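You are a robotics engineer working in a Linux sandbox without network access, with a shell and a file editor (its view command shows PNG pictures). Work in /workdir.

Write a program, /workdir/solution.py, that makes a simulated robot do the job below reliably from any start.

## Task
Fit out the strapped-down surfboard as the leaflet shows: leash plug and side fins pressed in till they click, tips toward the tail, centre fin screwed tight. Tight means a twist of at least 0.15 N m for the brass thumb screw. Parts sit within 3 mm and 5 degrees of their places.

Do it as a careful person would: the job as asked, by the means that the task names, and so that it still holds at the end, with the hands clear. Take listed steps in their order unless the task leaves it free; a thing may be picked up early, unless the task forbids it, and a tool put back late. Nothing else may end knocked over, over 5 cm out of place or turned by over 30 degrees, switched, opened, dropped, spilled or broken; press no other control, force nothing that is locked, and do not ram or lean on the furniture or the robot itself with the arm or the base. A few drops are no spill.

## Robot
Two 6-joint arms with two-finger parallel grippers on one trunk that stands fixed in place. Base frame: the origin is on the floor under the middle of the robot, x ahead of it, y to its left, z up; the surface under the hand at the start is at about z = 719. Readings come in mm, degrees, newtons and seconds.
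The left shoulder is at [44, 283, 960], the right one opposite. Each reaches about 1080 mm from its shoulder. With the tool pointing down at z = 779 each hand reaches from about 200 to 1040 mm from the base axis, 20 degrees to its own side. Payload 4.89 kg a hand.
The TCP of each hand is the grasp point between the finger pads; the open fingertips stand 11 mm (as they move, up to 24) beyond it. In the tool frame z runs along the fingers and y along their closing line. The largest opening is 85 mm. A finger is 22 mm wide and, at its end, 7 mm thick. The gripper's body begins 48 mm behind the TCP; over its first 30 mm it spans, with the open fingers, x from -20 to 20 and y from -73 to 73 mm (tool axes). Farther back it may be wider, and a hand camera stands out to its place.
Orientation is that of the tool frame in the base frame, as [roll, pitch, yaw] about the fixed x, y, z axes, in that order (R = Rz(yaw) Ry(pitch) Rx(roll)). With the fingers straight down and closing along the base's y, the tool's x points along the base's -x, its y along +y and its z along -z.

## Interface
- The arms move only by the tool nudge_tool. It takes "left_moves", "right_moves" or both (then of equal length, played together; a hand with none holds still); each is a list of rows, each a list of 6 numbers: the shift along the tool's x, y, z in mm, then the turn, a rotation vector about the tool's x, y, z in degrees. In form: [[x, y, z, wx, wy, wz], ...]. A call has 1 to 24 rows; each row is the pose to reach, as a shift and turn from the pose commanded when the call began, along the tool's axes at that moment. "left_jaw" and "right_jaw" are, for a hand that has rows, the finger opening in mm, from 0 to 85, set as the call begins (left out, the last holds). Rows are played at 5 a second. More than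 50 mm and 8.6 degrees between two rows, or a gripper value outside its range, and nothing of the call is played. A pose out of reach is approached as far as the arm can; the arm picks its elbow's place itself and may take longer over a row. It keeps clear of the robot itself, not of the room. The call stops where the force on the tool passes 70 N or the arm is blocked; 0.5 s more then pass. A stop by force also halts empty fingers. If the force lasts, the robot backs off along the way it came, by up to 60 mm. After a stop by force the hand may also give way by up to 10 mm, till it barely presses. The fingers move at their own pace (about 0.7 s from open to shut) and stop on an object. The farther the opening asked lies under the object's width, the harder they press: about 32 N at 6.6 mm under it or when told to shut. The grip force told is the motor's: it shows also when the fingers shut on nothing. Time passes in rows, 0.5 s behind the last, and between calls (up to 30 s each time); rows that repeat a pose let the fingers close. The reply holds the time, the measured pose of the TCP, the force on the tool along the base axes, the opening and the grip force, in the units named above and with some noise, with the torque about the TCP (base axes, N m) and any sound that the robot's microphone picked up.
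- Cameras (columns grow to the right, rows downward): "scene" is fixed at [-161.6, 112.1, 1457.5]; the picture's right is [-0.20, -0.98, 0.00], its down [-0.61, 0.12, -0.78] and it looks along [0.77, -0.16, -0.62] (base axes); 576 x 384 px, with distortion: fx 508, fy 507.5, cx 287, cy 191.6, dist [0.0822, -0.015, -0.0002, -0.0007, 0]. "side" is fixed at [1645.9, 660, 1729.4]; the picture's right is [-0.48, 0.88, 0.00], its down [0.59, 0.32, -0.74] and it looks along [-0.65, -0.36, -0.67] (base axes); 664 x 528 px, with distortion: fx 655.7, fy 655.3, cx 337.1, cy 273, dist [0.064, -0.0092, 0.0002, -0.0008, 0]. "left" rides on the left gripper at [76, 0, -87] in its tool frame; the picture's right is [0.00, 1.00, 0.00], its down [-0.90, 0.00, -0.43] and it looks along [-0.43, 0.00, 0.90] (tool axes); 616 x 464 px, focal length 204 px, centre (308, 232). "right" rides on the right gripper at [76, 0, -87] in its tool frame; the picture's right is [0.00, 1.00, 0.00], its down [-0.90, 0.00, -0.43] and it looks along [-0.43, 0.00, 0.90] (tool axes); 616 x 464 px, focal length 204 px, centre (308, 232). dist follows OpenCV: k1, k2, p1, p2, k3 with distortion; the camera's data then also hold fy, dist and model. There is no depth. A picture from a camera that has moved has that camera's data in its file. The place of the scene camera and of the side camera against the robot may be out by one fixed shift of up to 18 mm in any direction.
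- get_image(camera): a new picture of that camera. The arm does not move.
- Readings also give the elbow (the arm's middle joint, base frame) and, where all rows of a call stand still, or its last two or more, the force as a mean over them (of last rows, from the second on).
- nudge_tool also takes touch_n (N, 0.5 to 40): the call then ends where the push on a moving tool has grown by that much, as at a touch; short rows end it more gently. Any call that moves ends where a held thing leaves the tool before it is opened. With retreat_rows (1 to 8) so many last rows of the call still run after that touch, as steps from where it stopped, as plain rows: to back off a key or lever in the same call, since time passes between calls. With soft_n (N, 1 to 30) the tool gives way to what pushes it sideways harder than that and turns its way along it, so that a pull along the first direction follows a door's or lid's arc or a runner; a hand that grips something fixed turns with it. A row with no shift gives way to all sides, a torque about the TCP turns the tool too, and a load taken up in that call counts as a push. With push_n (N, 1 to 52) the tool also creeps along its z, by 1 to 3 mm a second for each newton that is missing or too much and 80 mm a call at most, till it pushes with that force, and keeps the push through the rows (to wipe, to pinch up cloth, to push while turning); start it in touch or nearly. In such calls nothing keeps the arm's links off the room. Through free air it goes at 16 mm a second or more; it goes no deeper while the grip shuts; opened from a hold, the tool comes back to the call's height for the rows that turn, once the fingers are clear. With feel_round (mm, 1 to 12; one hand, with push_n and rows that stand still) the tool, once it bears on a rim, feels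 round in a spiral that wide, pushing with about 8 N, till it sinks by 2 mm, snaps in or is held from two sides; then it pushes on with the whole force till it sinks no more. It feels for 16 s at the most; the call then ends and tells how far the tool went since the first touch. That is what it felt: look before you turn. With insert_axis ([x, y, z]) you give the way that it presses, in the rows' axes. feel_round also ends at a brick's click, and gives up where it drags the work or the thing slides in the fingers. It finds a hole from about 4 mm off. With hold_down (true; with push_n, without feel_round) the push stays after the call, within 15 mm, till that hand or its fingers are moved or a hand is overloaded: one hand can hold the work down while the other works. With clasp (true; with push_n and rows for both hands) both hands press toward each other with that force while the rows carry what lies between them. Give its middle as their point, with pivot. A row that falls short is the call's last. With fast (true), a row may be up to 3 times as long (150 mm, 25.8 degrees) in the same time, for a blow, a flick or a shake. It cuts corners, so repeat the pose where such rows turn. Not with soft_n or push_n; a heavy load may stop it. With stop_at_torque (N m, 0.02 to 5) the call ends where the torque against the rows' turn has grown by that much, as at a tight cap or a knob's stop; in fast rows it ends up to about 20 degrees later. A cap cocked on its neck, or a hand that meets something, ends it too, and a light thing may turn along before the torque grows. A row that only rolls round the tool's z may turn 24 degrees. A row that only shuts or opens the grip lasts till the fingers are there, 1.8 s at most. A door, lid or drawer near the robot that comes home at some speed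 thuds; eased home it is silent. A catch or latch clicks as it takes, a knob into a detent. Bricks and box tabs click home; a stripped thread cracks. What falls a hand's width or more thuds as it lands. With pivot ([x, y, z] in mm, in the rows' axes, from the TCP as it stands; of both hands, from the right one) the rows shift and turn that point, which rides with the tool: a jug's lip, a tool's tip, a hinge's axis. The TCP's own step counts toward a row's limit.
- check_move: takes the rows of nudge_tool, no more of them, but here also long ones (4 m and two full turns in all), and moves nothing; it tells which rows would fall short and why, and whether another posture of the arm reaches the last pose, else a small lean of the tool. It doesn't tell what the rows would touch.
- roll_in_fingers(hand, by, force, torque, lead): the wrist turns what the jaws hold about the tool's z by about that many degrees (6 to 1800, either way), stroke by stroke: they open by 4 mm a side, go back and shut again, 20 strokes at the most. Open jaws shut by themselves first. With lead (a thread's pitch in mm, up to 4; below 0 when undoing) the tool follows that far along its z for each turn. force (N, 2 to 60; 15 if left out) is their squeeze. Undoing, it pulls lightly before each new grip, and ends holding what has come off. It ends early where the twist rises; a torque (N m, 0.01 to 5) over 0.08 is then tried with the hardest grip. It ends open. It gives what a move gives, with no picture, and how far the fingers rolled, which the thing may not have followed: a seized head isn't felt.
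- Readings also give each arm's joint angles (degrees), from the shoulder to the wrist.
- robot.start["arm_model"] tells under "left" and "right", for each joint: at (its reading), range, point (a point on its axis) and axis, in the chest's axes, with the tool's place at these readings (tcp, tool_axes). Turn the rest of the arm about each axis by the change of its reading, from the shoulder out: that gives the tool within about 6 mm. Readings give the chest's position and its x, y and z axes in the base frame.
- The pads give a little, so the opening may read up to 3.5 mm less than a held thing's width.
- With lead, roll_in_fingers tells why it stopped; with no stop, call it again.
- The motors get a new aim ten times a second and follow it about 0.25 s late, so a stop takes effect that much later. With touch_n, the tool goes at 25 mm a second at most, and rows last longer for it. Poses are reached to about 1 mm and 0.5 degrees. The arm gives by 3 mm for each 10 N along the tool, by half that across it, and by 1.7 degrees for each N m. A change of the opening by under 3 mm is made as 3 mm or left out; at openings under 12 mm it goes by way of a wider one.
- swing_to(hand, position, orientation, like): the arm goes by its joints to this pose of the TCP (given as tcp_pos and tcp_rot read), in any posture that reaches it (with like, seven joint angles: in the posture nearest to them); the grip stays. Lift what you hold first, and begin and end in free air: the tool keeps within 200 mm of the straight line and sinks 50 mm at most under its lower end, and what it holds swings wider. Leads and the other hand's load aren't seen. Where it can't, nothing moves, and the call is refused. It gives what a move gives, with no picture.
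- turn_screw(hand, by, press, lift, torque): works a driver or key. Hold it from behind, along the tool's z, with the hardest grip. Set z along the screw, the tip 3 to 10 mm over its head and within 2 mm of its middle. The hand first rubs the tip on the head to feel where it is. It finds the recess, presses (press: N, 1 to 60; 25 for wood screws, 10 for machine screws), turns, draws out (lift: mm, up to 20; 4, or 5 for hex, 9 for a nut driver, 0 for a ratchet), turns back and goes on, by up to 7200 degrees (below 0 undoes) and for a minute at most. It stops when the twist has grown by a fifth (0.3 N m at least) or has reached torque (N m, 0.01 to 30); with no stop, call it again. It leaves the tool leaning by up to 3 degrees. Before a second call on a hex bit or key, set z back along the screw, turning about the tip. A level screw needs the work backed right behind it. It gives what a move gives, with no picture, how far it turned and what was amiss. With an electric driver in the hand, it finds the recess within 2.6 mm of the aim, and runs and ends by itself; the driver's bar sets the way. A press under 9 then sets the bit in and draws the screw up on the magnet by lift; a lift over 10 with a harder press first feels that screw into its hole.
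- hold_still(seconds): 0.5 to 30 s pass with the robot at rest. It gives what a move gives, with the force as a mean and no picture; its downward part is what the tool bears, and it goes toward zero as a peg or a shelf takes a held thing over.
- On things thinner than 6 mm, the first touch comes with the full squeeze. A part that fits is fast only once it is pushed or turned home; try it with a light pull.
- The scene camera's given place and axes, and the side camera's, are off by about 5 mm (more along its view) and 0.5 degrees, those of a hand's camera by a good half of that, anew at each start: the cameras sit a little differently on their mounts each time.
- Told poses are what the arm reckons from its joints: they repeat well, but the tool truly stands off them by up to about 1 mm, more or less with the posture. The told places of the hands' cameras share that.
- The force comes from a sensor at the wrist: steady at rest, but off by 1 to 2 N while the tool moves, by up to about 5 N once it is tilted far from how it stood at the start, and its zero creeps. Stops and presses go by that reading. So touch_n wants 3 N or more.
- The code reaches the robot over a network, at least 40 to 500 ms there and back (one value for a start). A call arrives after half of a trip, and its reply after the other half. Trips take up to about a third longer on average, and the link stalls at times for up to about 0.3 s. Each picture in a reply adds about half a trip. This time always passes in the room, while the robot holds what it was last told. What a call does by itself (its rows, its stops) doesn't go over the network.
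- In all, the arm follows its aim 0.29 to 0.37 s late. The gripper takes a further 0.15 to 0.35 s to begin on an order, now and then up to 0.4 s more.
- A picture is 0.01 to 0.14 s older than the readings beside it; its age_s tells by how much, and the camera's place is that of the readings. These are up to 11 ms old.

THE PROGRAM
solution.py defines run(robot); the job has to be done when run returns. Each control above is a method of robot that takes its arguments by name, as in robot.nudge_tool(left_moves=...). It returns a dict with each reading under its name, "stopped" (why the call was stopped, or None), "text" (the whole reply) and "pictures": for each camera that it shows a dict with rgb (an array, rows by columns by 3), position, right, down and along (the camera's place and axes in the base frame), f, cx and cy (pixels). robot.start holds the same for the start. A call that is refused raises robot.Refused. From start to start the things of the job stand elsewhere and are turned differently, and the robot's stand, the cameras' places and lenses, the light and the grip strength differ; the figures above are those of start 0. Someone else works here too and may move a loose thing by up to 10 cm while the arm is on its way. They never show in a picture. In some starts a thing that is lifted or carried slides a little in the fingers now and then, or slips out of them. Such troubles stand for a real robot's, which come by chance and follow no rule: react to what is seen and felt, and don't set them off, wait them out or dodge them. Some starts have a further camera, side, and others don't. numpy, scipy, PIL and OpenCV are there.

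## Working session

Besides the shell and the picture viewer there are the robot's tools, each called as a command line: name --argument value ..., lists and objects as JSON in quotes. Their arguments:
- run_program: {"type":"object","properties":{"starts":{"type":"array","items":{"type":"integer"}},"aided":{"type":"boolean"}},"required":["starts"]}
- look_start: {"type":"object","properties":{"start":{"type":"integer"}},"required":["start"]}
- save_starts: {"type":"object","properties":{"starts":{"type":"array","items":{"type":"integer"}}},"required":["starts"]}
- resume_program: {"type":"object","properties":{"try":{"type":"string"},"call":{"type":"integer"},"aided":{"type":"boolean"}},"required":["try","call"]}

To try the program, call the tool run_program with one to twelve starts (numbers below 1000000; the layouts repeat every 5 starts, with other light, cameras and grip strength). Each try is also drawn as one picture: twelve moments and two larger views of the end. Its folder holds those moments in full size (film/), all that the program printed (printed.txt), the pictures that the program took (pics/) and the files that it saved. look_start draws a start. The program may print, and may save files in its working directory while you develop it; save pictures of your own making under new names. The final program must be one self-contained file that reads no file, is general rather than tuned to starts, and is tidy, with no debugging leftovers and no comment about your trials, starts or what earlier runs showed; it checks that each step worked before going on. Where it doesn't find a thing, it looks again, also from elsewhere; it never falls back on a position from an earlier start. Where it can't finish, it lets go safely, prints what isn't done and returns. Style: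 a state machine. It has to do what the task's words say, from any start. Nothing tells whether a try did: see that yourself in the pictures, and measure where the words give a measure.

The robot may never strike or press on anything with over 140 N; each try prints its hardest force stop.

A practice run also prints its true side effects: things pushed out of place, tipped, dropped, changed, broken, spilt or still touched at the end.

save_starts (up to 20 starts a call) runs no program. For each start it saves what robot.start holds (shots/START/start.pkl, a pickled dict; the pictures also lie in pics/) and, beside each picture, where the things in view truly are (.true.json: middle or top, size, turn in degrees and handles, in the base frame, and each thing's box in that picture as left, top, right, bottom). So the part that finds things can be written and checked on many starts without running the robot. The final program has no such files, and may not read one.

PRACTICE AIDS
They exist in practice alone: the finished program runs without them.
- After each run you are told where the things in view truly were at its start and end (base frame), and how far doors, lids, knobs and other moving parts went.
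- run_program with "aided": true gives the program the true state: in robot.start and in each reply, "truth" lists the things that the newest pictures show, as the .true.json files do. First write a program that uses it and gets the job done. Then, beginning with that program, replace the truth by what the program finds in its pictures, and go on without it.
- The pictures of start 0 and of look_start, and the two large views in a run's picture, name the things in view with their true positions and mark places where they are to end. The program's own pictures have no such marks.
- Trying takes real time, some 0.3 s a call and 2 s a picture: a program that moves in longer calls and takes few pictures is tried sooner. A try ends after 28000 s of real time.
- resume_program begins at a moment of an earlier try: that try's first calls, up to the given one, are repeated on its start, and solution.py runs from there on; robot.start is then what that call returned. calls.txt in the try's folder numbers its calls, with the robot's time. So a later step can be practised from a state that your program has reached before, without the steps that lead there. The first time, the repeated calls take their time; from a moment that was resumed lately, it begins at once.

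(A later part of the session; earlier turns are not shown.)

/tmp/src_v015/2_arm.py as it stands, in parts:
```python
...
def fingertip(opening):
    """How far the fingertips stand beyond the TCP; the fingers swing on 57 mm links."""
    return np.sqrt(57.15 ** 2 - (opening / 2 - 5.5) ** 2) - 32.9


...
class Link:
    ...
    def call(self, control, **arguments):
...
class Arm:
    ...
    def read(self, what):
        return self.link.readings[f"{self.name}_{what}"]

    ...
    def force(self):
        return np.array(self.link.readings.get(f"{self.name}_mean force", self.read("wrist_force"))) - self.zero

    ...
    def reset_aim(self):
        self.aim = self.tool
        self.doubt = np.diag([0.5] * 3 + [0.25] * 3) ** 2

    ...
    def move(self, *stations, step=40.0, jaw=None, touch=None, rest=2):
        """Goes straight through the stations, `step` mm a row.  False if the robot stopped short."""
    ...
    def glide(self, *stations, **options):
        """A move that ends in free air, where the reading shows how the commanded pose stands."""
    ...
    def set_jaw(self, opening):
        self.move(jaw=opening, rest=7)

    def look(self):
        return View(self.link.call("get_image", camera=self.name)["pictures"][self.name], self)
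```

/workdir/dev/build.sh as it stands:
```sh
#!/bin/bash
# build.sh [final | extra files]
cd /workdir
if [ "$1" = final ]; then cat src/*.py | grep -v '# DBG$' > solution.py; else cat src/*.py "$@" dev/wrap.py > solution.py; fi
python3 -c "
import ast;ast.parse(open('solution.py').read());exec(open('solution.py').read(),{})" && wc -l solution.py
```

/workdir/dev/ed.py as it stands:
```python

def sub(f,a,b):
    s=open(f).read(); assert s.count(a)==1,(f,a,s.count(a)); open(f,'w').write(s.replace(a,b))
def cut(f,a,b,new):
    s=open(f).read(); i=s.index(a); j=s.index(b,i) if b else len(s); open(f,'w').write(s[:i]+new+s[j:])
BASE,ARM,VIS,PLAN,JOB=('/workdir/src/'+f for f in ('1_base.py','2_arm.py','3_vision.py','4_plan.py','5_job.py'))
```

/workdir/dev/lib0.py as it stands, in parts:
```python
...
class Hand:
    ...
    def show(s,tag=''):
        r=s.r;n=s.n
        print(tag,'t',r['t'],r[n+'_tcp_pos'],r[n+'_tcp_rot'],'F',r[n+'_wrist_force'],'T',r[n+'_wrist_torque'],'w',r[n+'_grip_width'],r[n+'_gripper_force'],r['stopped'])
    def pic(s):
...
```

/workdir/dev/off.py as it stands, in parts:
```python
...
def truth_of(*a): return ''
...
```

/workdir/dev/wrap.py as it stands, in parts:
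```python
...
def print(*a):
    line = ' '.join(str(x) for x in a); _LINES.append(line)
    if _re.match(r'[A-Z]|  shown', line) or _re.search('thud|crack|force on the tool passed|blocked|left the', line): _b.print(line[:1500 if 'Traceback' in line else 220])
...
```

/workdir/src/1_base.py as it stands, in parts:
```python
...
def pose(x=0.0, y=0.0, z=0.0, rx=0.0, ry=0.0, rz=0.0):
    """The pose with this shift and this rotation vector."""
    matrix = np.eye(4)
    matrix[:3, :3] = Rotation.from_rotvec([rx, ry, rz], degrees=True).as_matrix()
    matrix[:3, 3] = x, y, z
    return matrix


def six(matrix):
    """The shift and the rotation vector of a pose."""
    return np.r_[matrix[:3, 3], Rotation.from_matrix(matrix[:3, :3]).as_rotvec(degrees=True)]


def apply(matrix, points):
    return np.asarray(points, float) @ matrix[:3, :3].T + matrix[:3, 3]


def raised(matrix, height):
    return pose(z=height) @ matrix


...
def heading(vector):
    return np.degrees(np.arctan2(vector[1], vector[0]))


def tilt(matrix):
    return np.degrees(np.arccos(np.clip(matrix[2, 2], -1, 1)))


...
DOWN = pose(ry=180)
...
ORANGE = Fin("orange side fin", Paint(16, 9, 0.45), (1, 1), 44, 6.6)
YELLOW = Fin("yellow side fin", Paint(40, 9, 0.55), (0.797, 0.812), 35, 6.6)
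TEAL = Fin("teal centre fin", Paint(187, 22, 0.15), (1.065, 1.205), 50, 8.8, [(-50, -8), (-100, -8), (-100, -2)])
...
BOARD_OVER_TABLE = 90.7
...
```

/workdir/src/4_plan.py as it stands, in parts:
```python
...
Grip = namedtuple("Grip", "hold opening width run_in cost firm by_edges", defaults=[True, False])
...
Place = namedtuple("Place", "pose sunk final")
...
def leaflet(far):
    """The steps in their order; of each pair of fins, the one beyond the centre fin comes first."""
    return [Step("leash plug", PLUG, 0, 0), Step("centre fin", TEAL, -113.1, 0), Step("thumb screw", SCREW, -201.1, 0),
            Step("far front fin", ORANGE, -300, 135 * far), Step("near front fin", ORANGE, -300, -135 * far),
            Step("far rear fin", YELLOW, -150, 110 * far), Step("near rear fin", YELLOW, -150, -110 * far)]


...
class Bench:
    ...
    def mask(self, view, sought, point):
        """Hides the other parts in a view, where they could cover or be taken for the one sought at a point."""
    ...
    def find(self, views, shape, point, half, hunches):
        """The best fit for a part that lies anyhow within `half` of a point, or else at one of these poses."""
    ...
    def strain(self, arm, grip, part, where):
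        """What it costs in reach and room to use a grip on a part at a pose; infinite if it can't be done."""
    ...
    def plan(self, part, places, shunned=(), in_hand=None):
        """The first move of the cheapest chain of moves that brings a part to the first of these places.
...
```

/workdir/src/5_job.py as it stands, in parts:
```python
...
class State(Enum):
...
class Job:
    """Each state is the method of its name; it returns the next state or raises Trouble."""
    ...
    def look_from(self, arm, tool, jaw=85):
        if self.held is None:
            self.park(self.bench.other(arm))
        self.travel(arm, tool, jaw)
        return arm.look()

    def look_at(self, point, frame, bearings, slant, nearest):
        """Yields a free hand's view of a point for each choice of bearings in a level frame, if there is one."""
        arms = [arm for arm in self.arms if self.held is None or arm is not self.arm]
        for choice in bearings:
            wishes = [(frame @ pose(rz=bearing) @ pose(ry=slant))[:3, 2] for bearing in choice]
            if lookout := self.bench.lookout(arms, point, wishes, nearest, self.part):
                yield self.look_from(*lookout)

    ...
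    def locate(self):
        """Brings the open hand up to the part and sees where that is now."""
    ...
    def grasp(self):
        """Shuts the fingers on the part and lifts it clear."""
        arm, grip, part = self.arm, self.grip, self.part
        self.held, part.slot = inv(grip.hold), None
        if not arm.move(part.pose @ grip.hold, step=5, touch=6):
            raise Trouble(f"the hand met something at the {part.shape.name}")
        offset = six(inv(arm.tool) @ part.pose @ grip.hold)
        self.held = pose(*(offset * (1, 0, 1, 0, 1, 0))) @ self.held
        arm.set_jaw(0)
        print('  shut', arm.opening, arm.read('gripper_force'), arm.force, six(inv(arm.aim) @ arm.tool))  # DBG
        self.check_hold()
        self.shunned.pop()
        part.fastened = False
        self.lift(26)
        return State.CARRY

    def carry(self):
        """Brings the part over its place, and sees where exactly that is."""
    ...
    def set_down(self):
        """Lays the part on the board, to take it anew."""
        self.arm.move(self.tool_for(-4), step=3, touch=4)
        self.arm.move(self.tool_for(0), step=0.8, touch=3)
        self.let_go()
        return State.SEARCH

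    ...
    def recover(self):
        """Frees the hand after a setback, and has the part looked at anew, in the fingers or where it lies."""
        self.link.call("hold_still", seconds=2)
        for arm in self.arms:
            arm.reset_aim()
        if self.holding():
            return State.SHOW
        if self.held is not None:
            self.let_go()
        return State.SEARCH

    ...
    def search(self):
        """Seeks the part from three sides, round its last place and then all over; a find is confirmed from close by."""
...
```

View /tmp/a.png

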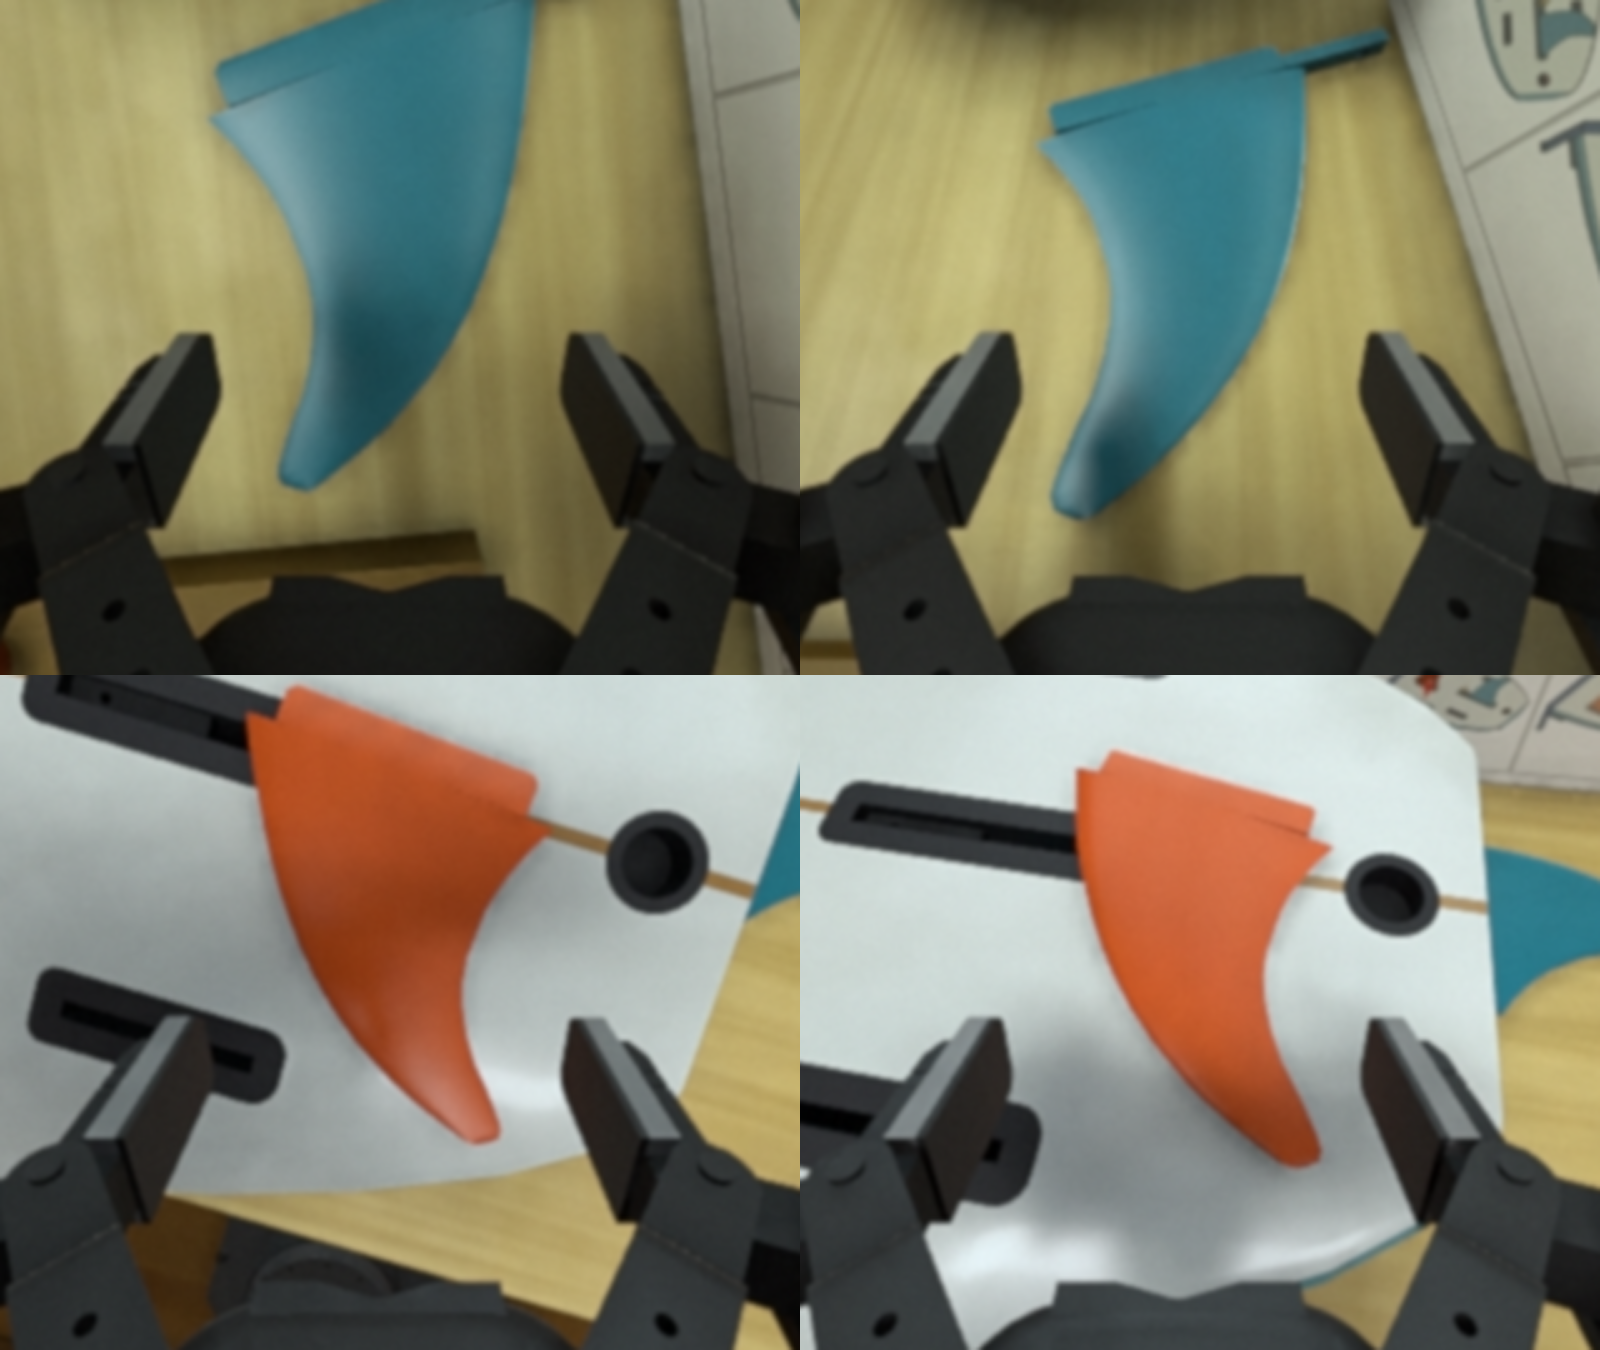

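```bash
cd /workdir && cat > dev/x_flat.py <<'E'


# ---- development: experiments on a fin laid flat on the table
def topple(self, shape, side):
    bench = self.bench
    self.todo = [s for s in leaflet(bench.far_side) if s.shape is shape][-1:]
    part = self.part = [p for p in bench.parts if p.shape is shape][0]
    spot = Place(pose(150, -60, -BOARD_OVER_TABLE + 16, rx=25 * side), 0, True)
    _, self.arm, self.grip, _, self.place = bench.plan(part, [spot])
    self.locate(); self.grasp(); self.carry(); self.set_down(); self.search()
def attempt(self, label, cx, cz, ry, width, lean=90, bite=3.8, under=1.5, opening=85, full=False):
    bench, part = self.bench, self.part
    side = 1 if part.pose[2, 1] < 0 else -1
    chord = pose(cx, 0, cz, ry=ry)
    corner = pose(0, side * 11 * np.sign(90 - lean), fingertip(width))
    options = [(arm, Grip(chord @ pose(y=side * bite, rx=side * lean) @ DOWN @ inv(corner) @ pose(rz=turn), opening, (20, 84), 50, 0)) for turn in (90, -90) for arm in self.arms]
    arm, grip = min(options, key=lambda o: bench.strain(*o, part, raised(part.pose, 4)))
    tool = part.pose @ grip.hold
    self.look_from(arm, tool @ pose(z=-50), opening)
    out = []
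    def note(tag): out.append('%s w%.1f g%.0f F%.0f z%.1f' % (tag, arm.opening, arm.read('gripper_force'), arm.force[2], arm.tool[2, 3] - tool[2, 3]))
    try:
        arm.move(tool, step=5, touch=6)
        jaw = min(opening, width + 13)
        while jaw > width - 12:
            jaw -= 3.1
            arm.set_jaw(jaw)
            if arm.read('gripper_force') > 4: break
        note('j%.1f' % jaw)
        if full: arm.set_jaw(0); note('full')
        for h in (3, 7, 15):
            arm.move(raised(arm.aim, h), step=2); note('up')
        self.link.call('hold_still', seconds=20); note('20s')
        arm.look()
        arm.move(raised(tool, 1), step=3); note('down')
    except Trouble as t:
        note('LOST')
    print('X', part.shape.name, label, ' | '.join(out))
    arm.set_jaw(opening); arm.reset_aim(); arm.glide(tool @ pose(z=-50))
    point = apply(part.pose, part.shape.middle)
    views = [bench.mask(v, part, point) for v in self.look_at(point, bench.board, ((110,), (-110,)), 42, 170)]
    fit = bench.find(views, part.shape, point, 60, [part.pose])
    print('Moved', six(inv(part.pose) @ fit.pose), round(fit.share, 2), 'over table', round(apply(fit.pose, part.shape.middle)[2] - bench.table, 1), round(tilt(fit.pose), 1))
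    part.pose = fit.pose
E
cat > dev/x1.py <<'E'
def choose(self):
    topple(self, ORANGE, 1)
    attempt(self, 'mid', 18, 62, 20, 58)
    attempt(self, 'mid deep', 18, 62, 20, 58, bite=9)
    attempt(self, 'low', 7, 40, 15, 72, bite=5)
    attempt(self, 'low deep', 7, 40, 15, 72, bite=9)
    attempt(self, 'low full', 7, 40, 15, 72, bite=7, full=True)
    attempt(self, 'high', 36, 82, 45, 36, bite=6, opening=60)
    attempt(self, 'low 50', 7, 40, 15, 70, lean=50, bite=6)
    return State.FINISH
Job.choose = choose
E
dev/build.sh dev/x_flat.py dev/x1.py
```

```text
1811 solution.py
```

run_program --starts '[1]' --aided true

```text
start 1: the program ran to its end; ended at 454 s after 174 calls; force stops 0; side effects: none; picture: runs/017_start1/film.png
truly, at the start (base frame, mm): teal centre fin middle [485.0, -61.0, 794.0], turned -122.0 degrees; orange side fin middle [429.0, -50.0, 783.0], turned -122.0 degrees; orange side fin middle [564.0, -134.0, 783.0], turned -122.0 degrees; yellow side fin middle [386.0, -20.0, 773.0], turned -122.0 degrees; yellow side fin middle [521.0, -104.0, 773.0], turned -122.0 degrees; brass thumb screw middle [444.0, 67.0, 737.0], turned -122.0 degrees; red leash plug middle [494.0, 32.0, 743.0], turned -117.0 degrees; leaflet middle [876.0, -130.0, 848.0], turned -108.0 degrees
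truly, at the end (base frame, mm): teal centre fin middle [485.0, -61.0, 794.0], turned -122.0 degrees; orange side fin middle [549.0, 131.0, 718.0], turned -122.0 degrees; orange side fin middle [564.0, -134.0, 783.0], turned -122.0 degrees; yellow side fin middle [386.0, -20.0, 773.0], turned -122.0 degrees; yellow side fin middle [521.0, -104.0, 773.0], turned -122.0 degrees; brass thumb screw middle [444.0, 67.0, 737.0], turned -122.0 degrees; red leash plug middle [494.0, 32.0, 743.0], turned -117.0 degrees; truck hanger middle [258.0, -737.0, 795.0], turned -122.0 degrees; leaflet middle [580.0, -878.0, 848.0], turned -122.0 degrees
Found orange side fin 0.85 251 [ 161. -118.  -88.] E[538.  121.3 717.9] y-119.8 t91.6 f716.8 T[540 122 718] y-121 t91 f714
      #82 nudge_tool ['stopped in row 5 (left hand): the held thing left the tool; the commanded pose is now the measured one']
X orange side fin mid j58.6 w57.2 g8 F8 z3.7 | up w56.4 g4 F4 z4.5 | LOST w55.3 g0 F-1 z10.4
Moved [-0.97  0.43 -0.43 -0.44 -1.08 -1.37] 0.9 over table 3.1 91.2
      #94 nudge_tool ['stopped in row 3 (left hand): the held thing left the tool; the commanded pose is now the measured one']
X orange side fin mid deep j67.9 w65.5 g6 F9 z4.9 | up w64.8 g2 F5 z5.2 | LOST w64.4 g0 F-1 z7.4
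Moved [ 0.14 -0.36 -0.22 -0.04  0.4   0.09] 0.9 over table 2.8 91.1
      #106 nudge_tool ['stopped in row 4 (left hand): the held thing left the tool; the commanded pose is now the measured one']
X orange side fin low LOST w76.8 g3 F6 z3.6
Moved [-2.45 -0.07 -0.22  0.09 -0.21  0.01] 0.9 over table 2.6 91.2
      #121 nudge_tool ['stopped in row 5 (left hand): the held thing left the tool; the commanded pose is now the measured one']
X orange side fin low deep j72.6 w71.2 g5 F13 z9.9 | up w70.5 g3 F9 z10.2 | LOST w72.8 g0 F-0 z14.1
Moved [-1.86  0.26 -0.07 -0.1  -0.12 -0.15] 0.91 over table 3.0 91.1
      #136 nudge_tool ['stopped in row 6 (left hand): the held thing left the tool; the commanded pose is now the measured one']
X orange side fin low full j78.8 w76.4 g4 F8 z5.5 | full w0.0 g15 F29 z17.8 | up w0.0 g15 F32 z17.8 | up w0.0 g15 F15 z17.9 | LOST w0.0 g0 F0 z21.9
Moved [ 0.82 -0.24  0.02 -0.02 -0.13 -0.  ] 0.9 over table 2.7 91.1
      #150 nudge_tool ['stopped in row 7 (right hand): the held thing left the tool; the commanded pose is now the measured one']
X orange side fin high LOST w43.5 g0 F12 z5.2
Moved [-3.12 -0.6   0.5  -0.23 -2.05  1.04] 0.85 over table 2.5 90.9
      #166 nudge_tool ['stopped in row 7 (left hand): the held thing left the tool; the commanded pose is now the measured one']
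X orange side fin low 50 LOST w71.6 g1 F6 z3.2
Moved [-4.27  0.32 -3.16  0.07  1.85 -1.  ] 0.9 over table 2.6 91.0
Not done: near front fin
snaps 0 tight 0
```

```bash
cd /workdir && grep -h "shut [3-7][0-9]\." runs/01[1-5]*/dbg.txt | cut -c1-30 | head; cat > dev/x1.py <<'E'
def curve(self, label, cx, cz, ry, width, lean=90, bite=3.8, opening=85):
    bench, part = self.bench, self.part
    side = 1 if part.pose[2, 1] < 0 else -1
    chord = pose(cx, 0, cz, ry=ry)
    corner = pose(0, side * 11 * np.sign(90 - lean), fingertip(width))
    options = [(arm, Grip(chord @ pose(y=side * bite, rx=side * lean) @ DOWN @ inv(corner) @ pose(rz=turn), opening, (20, 84), 50, 0)) for turn in (90, -90) for arm in self.arms]
    arm, grip = min(options, key=lambda o: bench.strain(*o, part, raised(part.pose, 4)))
    tool = part.pose @ grip.hold
    self.look_from(arm, tool @ pose(z=-50), opening)
    def note(tag): print('X', label, '%s w%.1f g%.1f F%.1f tip%.1f' % (tag, arm.opening, arm.read('gripper_force'), arm.force[2], arm.tool[2, 3] - fingertip(arm.opening) - bench.table), np.array(arm.read('wrist_torque')) @ tool[:3, :3])
    arm.move(tool, step=5, touch=6); note('at')
    for jaw in np.arange(min(width + 6, 81), width - 8, -1.0):
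        try:
            arm.set_jaw(jaw); note('j%.1f' % jaw)
            if arm.read('gripper_force') > 4:
                arm.move(raised(tool, 15), step=2); note('   up')
                arm.move(tool, step=2)
        except Trouble: note('   LOST')
        arm.set_jaw(opening); arm.move(tool, step=2)
    arm.reset_aim(); arm.glide(tool @ pose(z=-50))
    point = apply(part.pose, part.shape.middle)
    views = [bench.mask(v, part, point) for v in self.look_at(point, bench.board, ((110,), (-110,)), 42, 170)]
    fit = bench.find(views, part.shape, point, 60, [part.pose])
    print('Moved', six(inv(part.pose) @ fit.pose), round(fit.share, 2))
    part.pose = fit.pose
def choose(self):
    topple(self, ORANGE, 1)
    curve(self, 'low', 7, 40, 15, 76, bite=4.5)
    curve(self, 'mid', 18, 62, 20, 61, bite=4.5)
    return State.FINISH
Job.choose = choose
E
dev/build.sh dev/x_flat.py dev/x1.py
```

```text
  shut 64.4 38.7 [ 1.43 -0.64 
  shut 65.2 40.0 [-0.38  0.09 
  shut 66.3 32.6 [ 0.41 -0.07 
  shut 65.6 34.8 [-0.09 -0.23 
  shut 65.9 34.5 [-0.26 -0.04 
  shut 64.8 41.7 [-0.34 -0.17 
  shut 66.5 40.5 [-0.19  0.7  
  shut 66.5 29.4 [-0.11 -0.05 
  shut 66.3 32.3 [-0.43  0.07 
  shut 62.3 32.6 [-0.32 -0.45 
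1831 solution.py
```

run_program --starts '[1]' --aided true

```text
start 1: the program ran to its end; ended at 434 s after 175 calls; force stops 0; side effects: none; picture: runs/018_start1/film.png
truly, at the start (base frame, mm): teal centre fin middle [485.0, -61.0, 794.0], turned -122.0 degrees; orange side fin middle [429.0, -50.0, 783.0], turned -122.0 degrees; orange side fin middle [564.0, -134.0, 783.0], turned -122.0 degrees; yellow side fin middle [386.0, -20.0, 773.0], turned -122.0 degrees; yellow side fin middle [521.0, -104.0, 773.0], turned -122.0 degrees; brass thumb screw middle [444.0, 67.0, 737.0], turned -122.0 degrees; red leash plug middle [494.0, 32.0, 743.0], turned -117.0 degrees; leaflet middle [876.0, -130.0, 848.0], turned -108.0 degrees
truly, at the end (base frame, mm): teal centre fin middle [485.0, -61.0, 794.0], turned -122.0 degrees; orange side fin middle [642.0, 98.0, 718.0], turned -121.0 degrees; orange side fin middle [564.0, -134.0, 783.0], turned -122.0 degrees; yellow side fin middle [386.0, -20.0, 773.0], turned -122.0 degrees; yellow side fin middle [521.0, -104.0, 773.0], turned -122.0 degrees; brass thumb screw middle [444.0, 67.0, 737.0], turned -122.0 degrees; red leash plug middle [494.0, 32.0, 743.0], turned -117.0 degrees; truck hanger middle [258.0, -737.0, 795.0], turned -122.0 degrees; leaflet middle [580.0, -878.0, 848.0], turned -122.0 degrees
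Found orange side fin 0.91 260 [ 162. -109.  -89.] E[544.4 115.8 717.5] y-118.1 t90.9 f716.4 T[545 117 718] y-119 t91 f714
X low at w85.1 g0.1 F0.9 tip1.7 [-0.05  0.01 -0.01]
X low j81.0 w81.1 g0.3 F2.7 tip0.5 [-0.06  0.08 -0.01]
X low j80.0 w78.8 g2.2 F3.9 tip0.5 [-0.04  0.1  -0.02]
X low j79.0 w79.2 g0.1 F0.3 tip0.8 [-0.07  0.07 -0.01]
X low j78.0 w78.5 g0.0 F0.3 tip0.6 [-0.07  0.06  0.  ]
X low j77.0 w77.1 g0.3 F1.0 tip0.4 [-0.1   0.06 -0.01]
X low j76.0 w74.5 g1.1 F4.0 tip0.5 [-0.09  0.03  0.01]
X low j75.0 w75.2 g0.0 F0.6 tip0.8 [-0.11  0.01  0.  ]
X low j74.0 w73.9 g0.1 F0.6 tip0.4 [-0.09  0.04  0.01]
X low j73.0 w73.2 g0.3 F1.3 tip0.4 [-0.11 -0.02  0.03]
X low j72.0 w72.4 g0.1 F2.2 tip0.5 [-0.1   0.05  0.02]
X low j71.0 w71.2 g0.4 F3.1 tip0.3 [-0.09  0.03  0.  ]
X low j70.0 w70.5 g0.1 F3.2 tip0.5 [-0.01  0.03 -0.04]
X low j69.0 w69.2 g0.4 F2.2 tip0.3 [-0.02  0.07  0.  ]
Moved [-25.49  -8.64 -87.01  -6.26   0.52  -3.16] 0.61
X mid at w85.7 g0.2 F4.2 tip5.0 [ 0.09 -0.01 -0.  ]
X mid j67.0 w69.2 g6.0 F11.2 tip3.2 [ 0.55 -0.14  0.18]
X mid    up w67.3 g0.0 F-0.3 tip11.8 [-0.09  0.01 -0.01]
X mid j66.0 w66.3 g0.6 F1.4 tip3.2 [ 0.01 -0.02 -0.  ]
X mid j65.0 w65.5 g0.9 F2.3 tip2.9 [ 0.03 -0.05  0.02]
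X mid j64.0 w64.8 g0.7 F2.8 tip3.1 [ 0.09 -0.03  0.02]
X mid j63.0 w63.6 g0.6 F2.6 tip2.9 [ 0.05 -0.08  0.04]
X mid j62.0 w62.9 g1.3 F2.9 tip2.9 [ 0.07 -0.04  0.03]
X mid j61.0 w61.9 g1.5 F3.9 tip2.8 [ 0.05 -0.03  0.04]
X mid j60.0 w60.4 g0.1 F0.6 tip2.6 [-0.07 -0.01  0.  ]
X mid j59.0 w59.3 g0.3 F0.5 tip2.6 [-0.08 -0.05  0.  ]
X mid j58.0 w58.3 g0.9 F1.9 tip2.1 [-0.03 -0.02  0.02]
X mid j57.0 w57.6 g0.7 F2.2 tip2.4 [-0.01 -0.07  0.02]
X mid j56.0 w56.4 g0.7 F2.2 tip2.7 [ 0.06 -0.05  0.02]
X mid j55.0 w55.7 g1.0 F2.1 tip2.5 [ 0.02 -0.04  0.03]
X mid j54.0 w54.7 g0.9 F2.7 tip2.6 [ 0.07 -0.    0.03]
Moved [-2.1   6.61 -7.29  5.99 -2.69  3.59] 0.85
Not done: near front fin
snaps 0 tight 0
```

run_program --starts '[6]' --aided true

```text
start 6: the program ran to its end; ended at 454 s after 179 calls; force stops 0; side effects: none; picture: runs/019_start6/film.png
truly, at the start (base frame, mm): teal centre fin middle [485.0, -61.0, 794.0], turned -122.0 degrees; orange side fin middle [429.0, -50.0, 783.0], turned -122.0 degrees; orange side fin middle [564.0, -134.0, 783.0], turned -122.0 degrees; yellow side fin middle [386.0, -20.0, 773.0], turned -122.0 degrees; yellow side fin middle [521.0, -104.0, 773.0], turned -122.0 degrees; brass thumb screw middle [444.0, 67.0, 737.0], turned -122.0 degrees; red leash plug middle [494.0, 32.0, 743.0], turned -117.0 degrees; leaflet middle [876.0, -130.0, 848.0], turned -108.0 degrees
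truly, at the end (base frame, mm): teal centre fin middle [485.0, -61.0, 794.0], turned -122.0 degrees; orange side fin middle [559.0, 113.0, 718.0], turned -124.0 degrees; orange side fin middle [564.0, -134.0, 783.0], turned -122.0 degrees; yellow side fin middle [386.0, -20.0, 773.0], turned -122.0 degrees; yellow side fin middle [521.0, -104.0, 773.0], turned -122.0 degrees; brass thumb screw middle [444.0, 67.0, 737.0], turned -122.0 degrees; red leash plug middle [494.0, 32.0, 743.0], turned -117.0 degrees; truck hanger middle [258.0, -737.0, 795.0], turned -122.0 degrees; leaflet middle [580.0, -878.0, 848.0], turned -122.0 degrees
2]
X low j75.0 w75.2 g0.2 F-0.2 tip3.8 [ 0.02 -0.03  0.02]
X low j74.0 w74.5 g0.1 F0.6 tip3.9 [-0.03 -0.09  0.02]
X low j73.0 w73.4 g1.1 F2.0 tip3.7 [-0.01 -0.06  0.  ]
X low j72.0 w72.7 g1.0 F3.0 tip3.8 [-0.08 -0.05 -0.02]
X low j71.0 w71.3 g0.2 F3.1 tip4.1 [-0.06 -0.13 -0.01]
X low j70.0 w68.0 g4.2 F5.0 tip3.9 [-0.08 -0.06  0.  ]
      #114 nudge_tool ['stopped in row 7 (left hand): the held thing left the tool; the commanded pose is now the measured one']
X low    LOST w67.3 g0.0 F0.0 tip8.5 [-0.11 -0.08  0.  ]
X low j69.0 w76.3 g0.1 F16.0 tip3.5 [-0.04  0.04 -0.01]
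Moved [ 1.74 -0.39 -2.44 -0.2  -0.77 -0.02] 0.88
X mid at w85.0 g0.0 F0.3 tip5.4 [-0.02 -0.06  0.01]
X mid j67.0 w67.0 g0.2 F4.1 tip1.0 [-0.01  0.    0.01]
X mid j66.0 w65.9 g0.3 F0.9 tip1.0 [ 0.01 -0.01  0.01]
X mid j65.0 w65.2 g0.1 F0.9 tip1.0 [-0.1  -0.03  0.  ]
X mid j64.0 w64.1 g0.2 F2.8 tip1.0 [-0.06 -0.01  0.  ]
X mid j63.0 w63.4 g0.0 F2.9 tip1.1 [-0.07 -0.05  0.  ]
X mid j62.0 w62.3 g1.1 F3.5 tip1.5 [-0.09 -0.12  0.01]
X mid j61.0 w61.6 g0.4 F2.0 tip2.4 [-0.07 -0.08  0.01]
X mid j60.0 w60.5 g1.0 F3.5 tip2.6 [-0.01 -0.08  0.  ]
      #152 nudge_tool ['stopped in row 5 (left hand): the held thing left the tool; the commanded pose is now the measured one']
X mid    LOST w59.0 g0.0 F4.4 tip3.1 [-0.01 -0.04 -0.02]
      #155 nudge_tool ['stopped in row 6 (left hand): the held thing left the tool; the commanded pose is now the measured one']
X mid    LOST w58.7 g0.6 F10.7 tip1.7 [-0.15 -0.09 -0.01]
X mid j57.0 w60.1 g17.5 F8.6 tip1.2 [-0.1  -0.03  0.  ]
      #159 nudge_tool ['stopped in row 6 (left hand): the held thing left the tool; the commanded pose is now the measured one']
X mid    LOST w56.9 g0.1 F0.1 tip6.6 [-0.08 -0.08 -0.01]
X mid j56.0 w58.3 g17.4 F8.0 tip1.4 [-0.11 -0.08 -0.01]
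      #163 nudge_tool ['stopped in row 6 (left hand): the held thing left the tool; the commanded pose is now the measured one']
X mid    LOST w57.2 g1.2 F-0.0 tip6.8 [-0.08 -0.02  0.03]
X mid j55.0 w54.0 g5.2 F11.4 tip2.5 [ 0.22 -0.06  0.02]
      #167 nudge_tool ['stopped in row 5 (left hand): the held thing left the tool; the commanded pose is now the measured one']
X mid    LOST w52.6 g0.0 F0.2 tip4.8 [-0.06 -0.08  0.01]
      #170 nudge_tool ['stopped in row 7 (left hand): the held thing left the tool; the commanded pose is now the measured one']
X mid    LOST w50.4 g0.1 F11.1 tip2.7 [-0.06 -0.06  0.01]
Moved [  0.66  -0.45 -14.73  -0.29  -3.88   0.08] 0.88
Not done: near front fin
snaps 0 tight 0
```

```bash
cd /workdir && grep "X low" runs/019_start6/dbg.txt | head -14; python3 -c "import mujoco" ; pip list 2>/dev/null | head -40
```

```text
X low at w85.7 g0.6 F3.2 tip3.7 [ 0.09 -0.07 -0.01]
X low j81.0 w79.2 g4.8 F8.9 tip3.4 [ 0.1  -0.13  0.04]
X low    LOST w80.6 g0.1 F-0.1 tip8.1 [-0.05 -0.07  0.02]
X low j80.0 w77.8 g4.6 F8.1 tip3.6 [ 0.02 -0.13  0.02]
X low    LOST w80.3 g0.4 F-0.3 tip9.9 [-0.06 -0.06  0.02]
X low j79.0 w76.3 g3.9 F8.1 tip3.4 [ 0.05 -0.14  0.01]
X low j78.0 w78.5 g0.1 F-0.4 tip4.9 [-0.01 -0.05  0.02]
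X low j77.0 w77.0 g0.1 F-0.4 tip4.4 [-0.03 -0.02  0.02]
X low j76.0 w76.3 g0.0 F-0.4 tip4.1 [ 0.01 -0.02  0.02]
X low j75.0 w75.2 g0.2 F-0.2 tip3.8 [ 0.02 -0.03  0.02]
X low j74.0 w74.5 g0.1 F0.6 tip3.9 [-0.03 -0.09  0.02]
X low j73.0 w73.4 g1.1 F2.0 tip3.7 [-0.01 -0.06  0.  ]
X low j72.0 w72.7 g1.0 F3.0 tip3.8 [-0.08 -0.05 -0.02]
X low j71.0 w71.3 g0.2 F3.1 tip4.1 [-0.06 -0.13 -0.01]
```

```bash
cd /workdir && python3 - <<'E'
exec(open('/workdir/dev/ed.py').read())
cut('dev/x_flat.py',"        jaw = min(opening, width + 13)","        for h in (3, 7, 15)","""        note('at')
        arm.set_jaw(0 if full else width - 5); note('shut')
""")
sub('dev/x_flat.py',"full=False","full=True")
sub('dev/x_flat.py',"F%.0f z%.1f' % (tag, arm.opening, arm.read('gripper_force'), arm.force[2], arm.tool[2, 3] - tool[2, 3]))","F%.0f z%.1f' % (tag, arm.opening, arm.read('gripper_force'), arm.force[2], arm.tool[2, 3] - fingertip(arm.opening) - bench.table))")
sub('dev/x_flat.py',"for h in (3, 7, 15)","for h in (8, 40)")
sub('dev/x_flat.py',"        arm.look()\n","        arm.look(); out.append(truth_of(part, part.pose))\n")
E
cat > dev/x1.py <<'E'
def choose(self):
    k = int(round(heading(self.bench.board[:3, 0])))
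    if k > -125 and k < -121:
        topple(self, ORANGE, 1)
        attempt(self, 'C1a', -27.8, 6.1, 60, 60, bite=4.5)
        attempt(self, 'C1b', -18, 11.3, 60, 72, bite=4.5)
        attempt(self, 'C1b soft', -18, 11.3, 60, 72, bite=4.5, full=False)
        attempt(self, 'C1 50', -22, 3, 50, 66, bite=4.5)
        attempt(self, 'C1 70', -28, 12, 70, 64, bite=4.5)
        attempt(self, 'C2', 44, -7.5, 90, 15, bite=-0.5, opening=26)
        attempt(self, 'C2b', 36, -7.5, 90, 15, bite=-0.5, opening=26)
    elif k < -125:
        topple(self, YELLOW, 1)
        attempt(self, 'ends', 0, -14, 0, 69, bite=3.3)
        attempt(self, 'ends 130', 0, -4, 0, 69, bite=3.3, lean=130)
        attempt(self, 'C1a', -15, 7, 60, 60, bite=4.5)
        attempt(self, 'C1b', -4, 15, 63, 73, bite=4.5)
        attempt(self, 'corner', 6, 9, 40, 78, bite=4.5)
    else:
        topple(self, TEAL, 1)
        attempt(self, 'tongue', -72, -5, 90, 6, bite=4, opening=26)
        attempt(self, 'tongue 130', -62, -5, 90, 6, bite=4, opening=26, lean=130)
        attempt(self, 'C1a', -31.8, 6.1, 60, 60, bite=5.5)
        attempt(self, 'C1b', -23, 11.3, 60, 72, bite=5.5)
    return State.FINISH
Job.choose = choose
E
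dev/build.sh dev/x_flat.py dev/x1.py
```

```text
1821 solution.py
```

run_program --starts '[6,5,7]' --aided true

```text
start 6: the program ran to its end; ended at 1053 s after 362 calls; force stops 0; side effects: none; picture: runs/020_start6/film.png
truly, at the start (base frame, mm): teal centre fin middle [485.0, -61.0, 794.0], turned -122.0 degrees; orange side fin middle [429.0, -50.0, 783.0], turned -122.0 degrees; orange side fin middle [564.0, -134.0, 783.0], turned -122.0 degrees; yellow side fin middle [386.0, -20.0, 773.0], turned -122.0 degrees; yellow side fin middle [521.0, -104.0, 773.0], turned -122.0 degrees; brass thumb screw middle [444.0, 67.0, 737.0], turned -122.0 degrees; red leash plug middle [494.0, 32.0, 743.0], turned -117.0 degrees; leaflet middle [876.0, -130.0, 848.0], turned -108.0 degrees
truly, at the end (base frame, mm): teal centre fin middle [485.0, -61.0, 794.0], turned -122.0 degrees; orange side fin middle [511.0, 112.0, 718.0], turned -143.0 degrees; orange side fin middle [564.0, -134.0, 783.0], turned -122.0 degrees; yellow side fin middle [386.0, -20.0, 773.0], turned -122.0 degrees; yellow side fin middle [521.0, -104.0, 773.0], turned -122.0 degrees; brass thumb screw middle [444.0, 67.0, 737.0], turned -122.0 degrees; red leash plug middle [494.0, 32.0, 743.0], turned -117.0 degrees; truck hanger middle [258.0, -737.0, 795.0], turned -122.0 degrees; leaflet middle [580.0, -878.0, 848.0], turned -122.0 degrees
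Found orange side fin 0.76 217 [ 162. -111.  -88.] E[543.1 115.3 717.8] y-117.4 t90.9 f716.3 T[544 117 718] y-118 t91 f714
      #81 nudge_tool ['stopped in row 1 (right hand): the held thing left the tool; the commanded pose is now the measured one']
X orange side fin C1a at w85.3 g0 F-0 z6.7 | LOST w0.0 g30 F7 z0.3
Moved [ 37.03   0.9   30.01   0.81 -12.62   0.75] 0.83 over table 2.2 91.6
      #93 nudge_tool ['stopped in row 6 (right hand): the held thing left the tool; the commanded pose is now the measured one']
X orange side fin C1b at w85.3 g0 F0 z3.2 | shut w69.5 g38 F6 z1.5 | up w68.4 g32 F-2 z6.0 | LOST w25.9 g36 F14 z20.5
CHOOSE: the right arm fell short by 15 mm
Found orange side fin 0.8 235 [ 185. -136.  -88.] E[509.4 111.3 717.7] y-142.3 t91.6 f716.1 T[511 112 718] y-143 t91 f714
CHOOSE: there is no clear way for the left arm
Found orange side fin 0.75 220 [ 185. -136.  -88.] E[509.4 111.1 717.9] y-142.1 t91.1 f716.6 T[511 112 718] y-143 t91 f714
CHOOSE: there is no clear way for the left arm
Found orange side fin 0.77 227 [ 185. -136.  -88.] E[509.3 111.  718.2] y-142.0 t91.1 f716.9 T[511 112 718] y-143 t91 f714
CHOOSE: there is no clear way for the left arm
Found orange side fin 0.82 242 [ 185. -136.  -88.] E[509.3 111.3 717.7] y-142.2 t91.4 f716.2 T[511 112 718] y-143 t91 f714
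CHOOSE: there is no clear way for the left arm
Found orange side fin 0.82 242 [ 185. -136.  -88.] E[509.3 111.2 717.8] y-142.2 t91.4 f716.3 T[511 112 718] y-143 t91 f714
CHOOSE: there is no clear way for the left arm
Found orange side fin 0.83 245 [ 185. -136.  -88.] E[509.2 111.3 717.9] y-142.2 t91.3 f716.4 T[511 112 718] y-143 t91 f714
CHOOSE: there is no clear way for the left arm
Found orange side fin 0.84 246 [ 185. -136.  -88.] E[509.3 111.3 717.9] y-142.2 t91.4 f716.5 T[511 112 718] y-143 t91 f714
CHOOSE: there is no clear way for the left arm
Found orange side fin 0.82 240 [ 185. -136.  -88.] E[509.3 111.3 717.7] y-142.2 t91.5 f716.1 T[511 112 718] y-143 t91 f714
CHOOSE: there is no clear way for the left arm
Found orange side fin 0.77 227 [ 185. -136.  -88.] E[509.4 111.2 717.8] y-142.2 t91.4 f716.2 T[511 112 718] y-143 t91 f714
CHOOSE: there is no clear way for the left arm
Found orange side fin 0.81 238 [ 185. -136.  -88.] E[509.3 111.3 717.8] y-142.2 t91.5 f716.2 T[511 112 718] y-143 t91 f714
CHOOSE: there is no clear way for the left arm
Not done: near front fin
snaps 0 tight 0

start 5: the program ran to its end; ended at 1301 s after 415 calls; force stops 0; side effects: none; picture: runs/020_start5/film.png
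truly, at the start (base frame, mm): teal centre fin middle [439.0, -121.0, 798.0], turned -129.0 degrees; orange side fin middle [386.0, -103.0, 787.0], turned -129.0 degrees; orange side fin middle [510.0, -203.0, 787.0], turned -129.0 degrees; yellow side fin middle [346.0, -68.0, 776.0], turned -129.0 degrees; yellow side fin middle [470.0, -168.0, 776.0], turned -129.0 degrees; brass thumb screw middle [415.0, 11.0, 741.0], turned -129.0 degrees; red leash plug middle [465.0, -30.0, 746.0], turned -133.0 degrees; leaflet middle [791.0, -195.0, 852.0], turned -130.0 degrees
truly, at the end (base frame, mm): teal centre fin middle [439.0, -121.0, 798.0], turned -129.0 degrees; orange side fin middle [386.0, -103.0, 787.0], turned -129.0 degrees; orange side fin middle [510.0, -203.0, 787.0], turned -129.0 degrees; yellow side fin middle [493.0, 24.0, 722.0], turned -143.0 degrees; yellow side fin middle [470.0, -168.0, 776.0], turned -129.0 degrees; brass thumb screw middle [415.0, 11.0, 741.0], turned -129.0 degrees; red leash plug middle [465.0, -30.0, 746.0], turned -133.0 degrees
 C1a at w85.1 g0 F0 z7.3 | shut w0.0 g33 F10 z0.7 | up w0.0 g33 F0 z1.9 | up w0.0 g33 F-0 z42.2 | 20s w0.0 g33 F-0 z42.2 | T[482  44 722] y-139 t91 f717 | down w0.0 g33 F13 z0.5
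Moved [ 30.43   2.52  37.88   1.92 -16.23   3.35] 0.71 over table 3.4 93.5
      #148 nudge_tool ['stopped in row 3 (right hand): the held thing left the tool; the commanded pose is now the measured one']
X yellow side fin C1b at w85.1 g0 F2 z3.9 | LOST w36.8 g6 F14 z5.2
Moved [  6.78  -0.7  -18.6   -0.79   1.48  -5.09] 0.35 over table 4.0 92.7
X yellow side fin corner at w85.1 g0 F1 z19.2 | shut w0.0 g31 F5 z7.0 | up w0.0 g31 F0 z14.0 | up w0.0 g31 F1 z53.7 | 20s w0.0 g32 F1 z53.6 | T[494  44 722] y-141 t91 f717 | down w0.0 g31 F36 z6.5
CHOOSE: the left arm fell short by 15 mm
Found yellow side fin 0.82 200 [ 199. -118.  -88.] E[491.9  23.3 721.3] y-141.6 t91.2 f720.1 T[493  24 722] y-143 t91 f717
CHOOSE: there is no clear way for the left arm
Found yellow side fin 0.82 202 [ 199. -118.  -88.] E[491.8  23.3 721.5] y-141.6 t91.0 f720.3 T[493  24 722] y-143 t91 f717
CHOOSE: there is no clear way for the left arm
Found yellow side fin 0.79 194 [ 199. -118.  -88.] E[491.6  23.4 721.5] y-141.4 t91.4 f720.1 T[493  24 722] y-143 t91 f717
CHOOSE: there is no clear way for the left arm
Found yellow side fin 0.82 201 [ 199. -117.  -88.] E[492.1  23.1 721.4] y-141.7 t90.9 f720.5 T[493  24 722] y-143 t91 f717
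CHOOSE: there is no clear way for the left arm
Found yellow side fin 0.8 197 [ 199. -118.  -88.] E[491.5  23.4 721.9] y-141.3 t91.4 f720.4 T[493  24 722] y-143 t91 f717
CHOOSE: there is no clear way for the left arm
Found yellow side fin 0.76 187 [ 199. -119.  -88.] E[491.2  23.7 721.5] y-141.2 t91.9 f719.9 T[493  24 722] y-143 t91 f717
CHOOSE: there is no clear way for the left arm
Found yellow side fin 0.78 192 [ 199. -118.  -88.] E[491.4  23.7 721.6] y-141.2 t91.6 f720.1 T[493  24 722] y-143 t91 f717
CHOOSE: there is no clear way for the left arm
Found yellow side fin 0.8 197 [ 199. -118.  -88.] E[491.9  23.3 721.3] y-141.6 t91.1 f720.2 T[493  24 722] y-143 t91 f717
CHOOSE: there is no clear way for the left arm
Found yellow side fin 0.8 196 [ 199. -118.  -88.] E[491.5  23.6 721.4] y-141.3 t91.5 f719.9 T[493  24 722] y-143 t91 f717
CHOOSE: there is no clear way for the left arm
Found yellow side fin 0.78 192 [ 199. -118.  -88.] E[491.3  23.8 721.6] y-141.2 t91.7 f720.1 T[493  24 722] y-143 t91 f717
CHOOSE: there is no clear way for the left arm
Not done: near rear fin
snaps 0 tight 0

start 7: the program ran to its end; ended at 755 s after 249 calls; force stops 0; side effects: none; picture: runs/020_start7/film.png
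truly, at the start (base frame, mm): teal centre fin middle [708.0, -456.0, 804.0], turned -99.0 degrees; orange side fin middle [653.0, -467.0, 793.0], turned -99.0 degrees; orange side fin middle [810.0, -492.0, 793.0], turned -99.0 degrees; yellow side fin middle [600.0, -457.0, 782.0], turned -99.0 degrees; yellow side fin middle [758.0, -482.0, 782.0], turned -99.0 degrees; brass thumb screw middle [621.0, -354.0, 746.0], turned -99.0 degrees; red leash plug middle [678.0, -368.0, 752.0], turned -101.0 degrees
truly, at the end (base frame, mm): teal centre fin middle [811.0, -218.0, 728.0], turned -117.0 degrees; orange side fin middle [653.0, -467.0, 793.0], turned -99.0 degrees; orange side fin middle [810.0, -492.0, 793.0], turned -99.0 degrees; yellow side fin middle [600.0, -457.0, 782.0], turned -99.0 degrees; yellow side fin middle [758.0, -482.0, 782.0], turned -99.0 degrees; brass thumb screw middle [620.0, -354.0, 746.0], turned -95.0 degrees; red leash plug middle [678.0, -368.0, 752.0], turned -101.0 degrees
Found teal centre fin 0.86 307 [ 160. -120.  -87.] E[ 681.2 -242.8  727.9] y-95.1 t90.9 f726.4 T[ 682 -243  728] y-96 t91 f722
X teal centre fin tongue at w26.1 g0 F-0 z1.4 | shut w6.9 g33 F-0 z0.9 | up w6.9 g33 F-1 z8.8 | up w6.9 g32 F-1 z48.8 | 20s w6.9 g33 F-2 z48.8 | T[ 683 -244  776] y-95 t91 f769 | down w6.9 g32 F-1 z2.3
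Moved [0.25 0.5  0.59 0.52 1.06 0.17] 0.88 over table 3.6 91.4
CHOOSE: there is no clear way for the left arm
Found teal centre fin 0.85 229 [144. -42. -87.] E[ 760.3 -239.2  727.9] y-92.4 t90.4 f726.6 T[ 761 -239  728] y-93 t91 f722
CHOOSE: the teal centre fin is not in the fingers
RECOVER: the right arm fell short by 11 mm
Found teal centre fin 0.88 313 [140. -35. -87.] E[ 768.9 -235.8  728.1] y-96.0 t90.7 f726.5 T[ 770 -236  728] y-97 t91 f722
CHOOSE: the teal centre fin is not in the fingers
RECOVER: the right arm fell short by 11 mm
Found teal centre fin 0.91 315 [129. -33. -87.] E[ 774.4 -225.5  728. ] y-100.0 t90.6 f726.5 T[ 775 -225  728] y-101 t91 f722
CHOOSE: the teal centre fin is not in the fingers
RECOVER: the right arm fell short by 11 mm
Found teal centre fin 0.84 306 [125. -27. -88.] E[ 781.3 -222.4  726.8] y-102.1 t90.8 f725.0 T[ 782 -223  728] y-103 t91 f722
CHOOSE: the teal centre fin is not in the fingers
RECOVER: the right arm fell short by 12 mm
Found teal centre fin 0.91 344 [118. -20. -87.] E[ 791.1 -216.9  728. ] y-107.1 t90.7 f726.4 T[ 792 -217  728] y-108 t91 f722
      #218 nudge_tool ['stopped in row 4 (right hand): the held thing left the tool; the commanded pose is now the measured one']
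CHOOSE: the part slipped out of the right hand
Found teal centre fin 0.86 269 [133. -10. -87.] E[ 799.8 -232.5  727.8] y-108.1 t90.7 f726.6 T[ 800 -233  728] y-109 t91 f722
      #245 nudge_tool ['stopped in row 3 (right hand): the held thing left the tool; the commanded pose is now the measured one']
CHOOSE: the part slipped out of the right hand
Not done: centre fin
snaps 0 tight 0
```

```bash
cd /workdir && grep -A1 "X yellow side fin ends" runs/020_start5/dbg.txt | head -5 | cut -c1-250
```

```text
X yellow side fin ends at w85.1 g0 F0 z6.3 | shut w70.4 g41 F2 z1.4 | up w70.4 g41 F-0 z8.3 | up w70.4 g41 F-0 z48.8 | 20s w70.4 g41 F-0 z48.7 | T[529  40 769] y-123 t91 f764 | down w70.4 g41 F-0 z1.9
  fin pose 0.46 [564.93  27.62 721.63  49.53 -92.96 -91.05]
--
X yellow side fin ends 130 at w85.1 g0 F-0 z9.5 | shut w70.4 g41 F0 z4.7 | up w70.4 g41 F-1 z12.1 | up w70.4 g40 F-1 z52.1 | 20s w70.4 g41 F-1 z51.9 | T[525  41 769] y-123 t91 f765 | down w70.4 g41 F-0 z4.9
  fin pose 0.46 [563.05  28.37 722.51  49.2  -93.5  -89.39]
```

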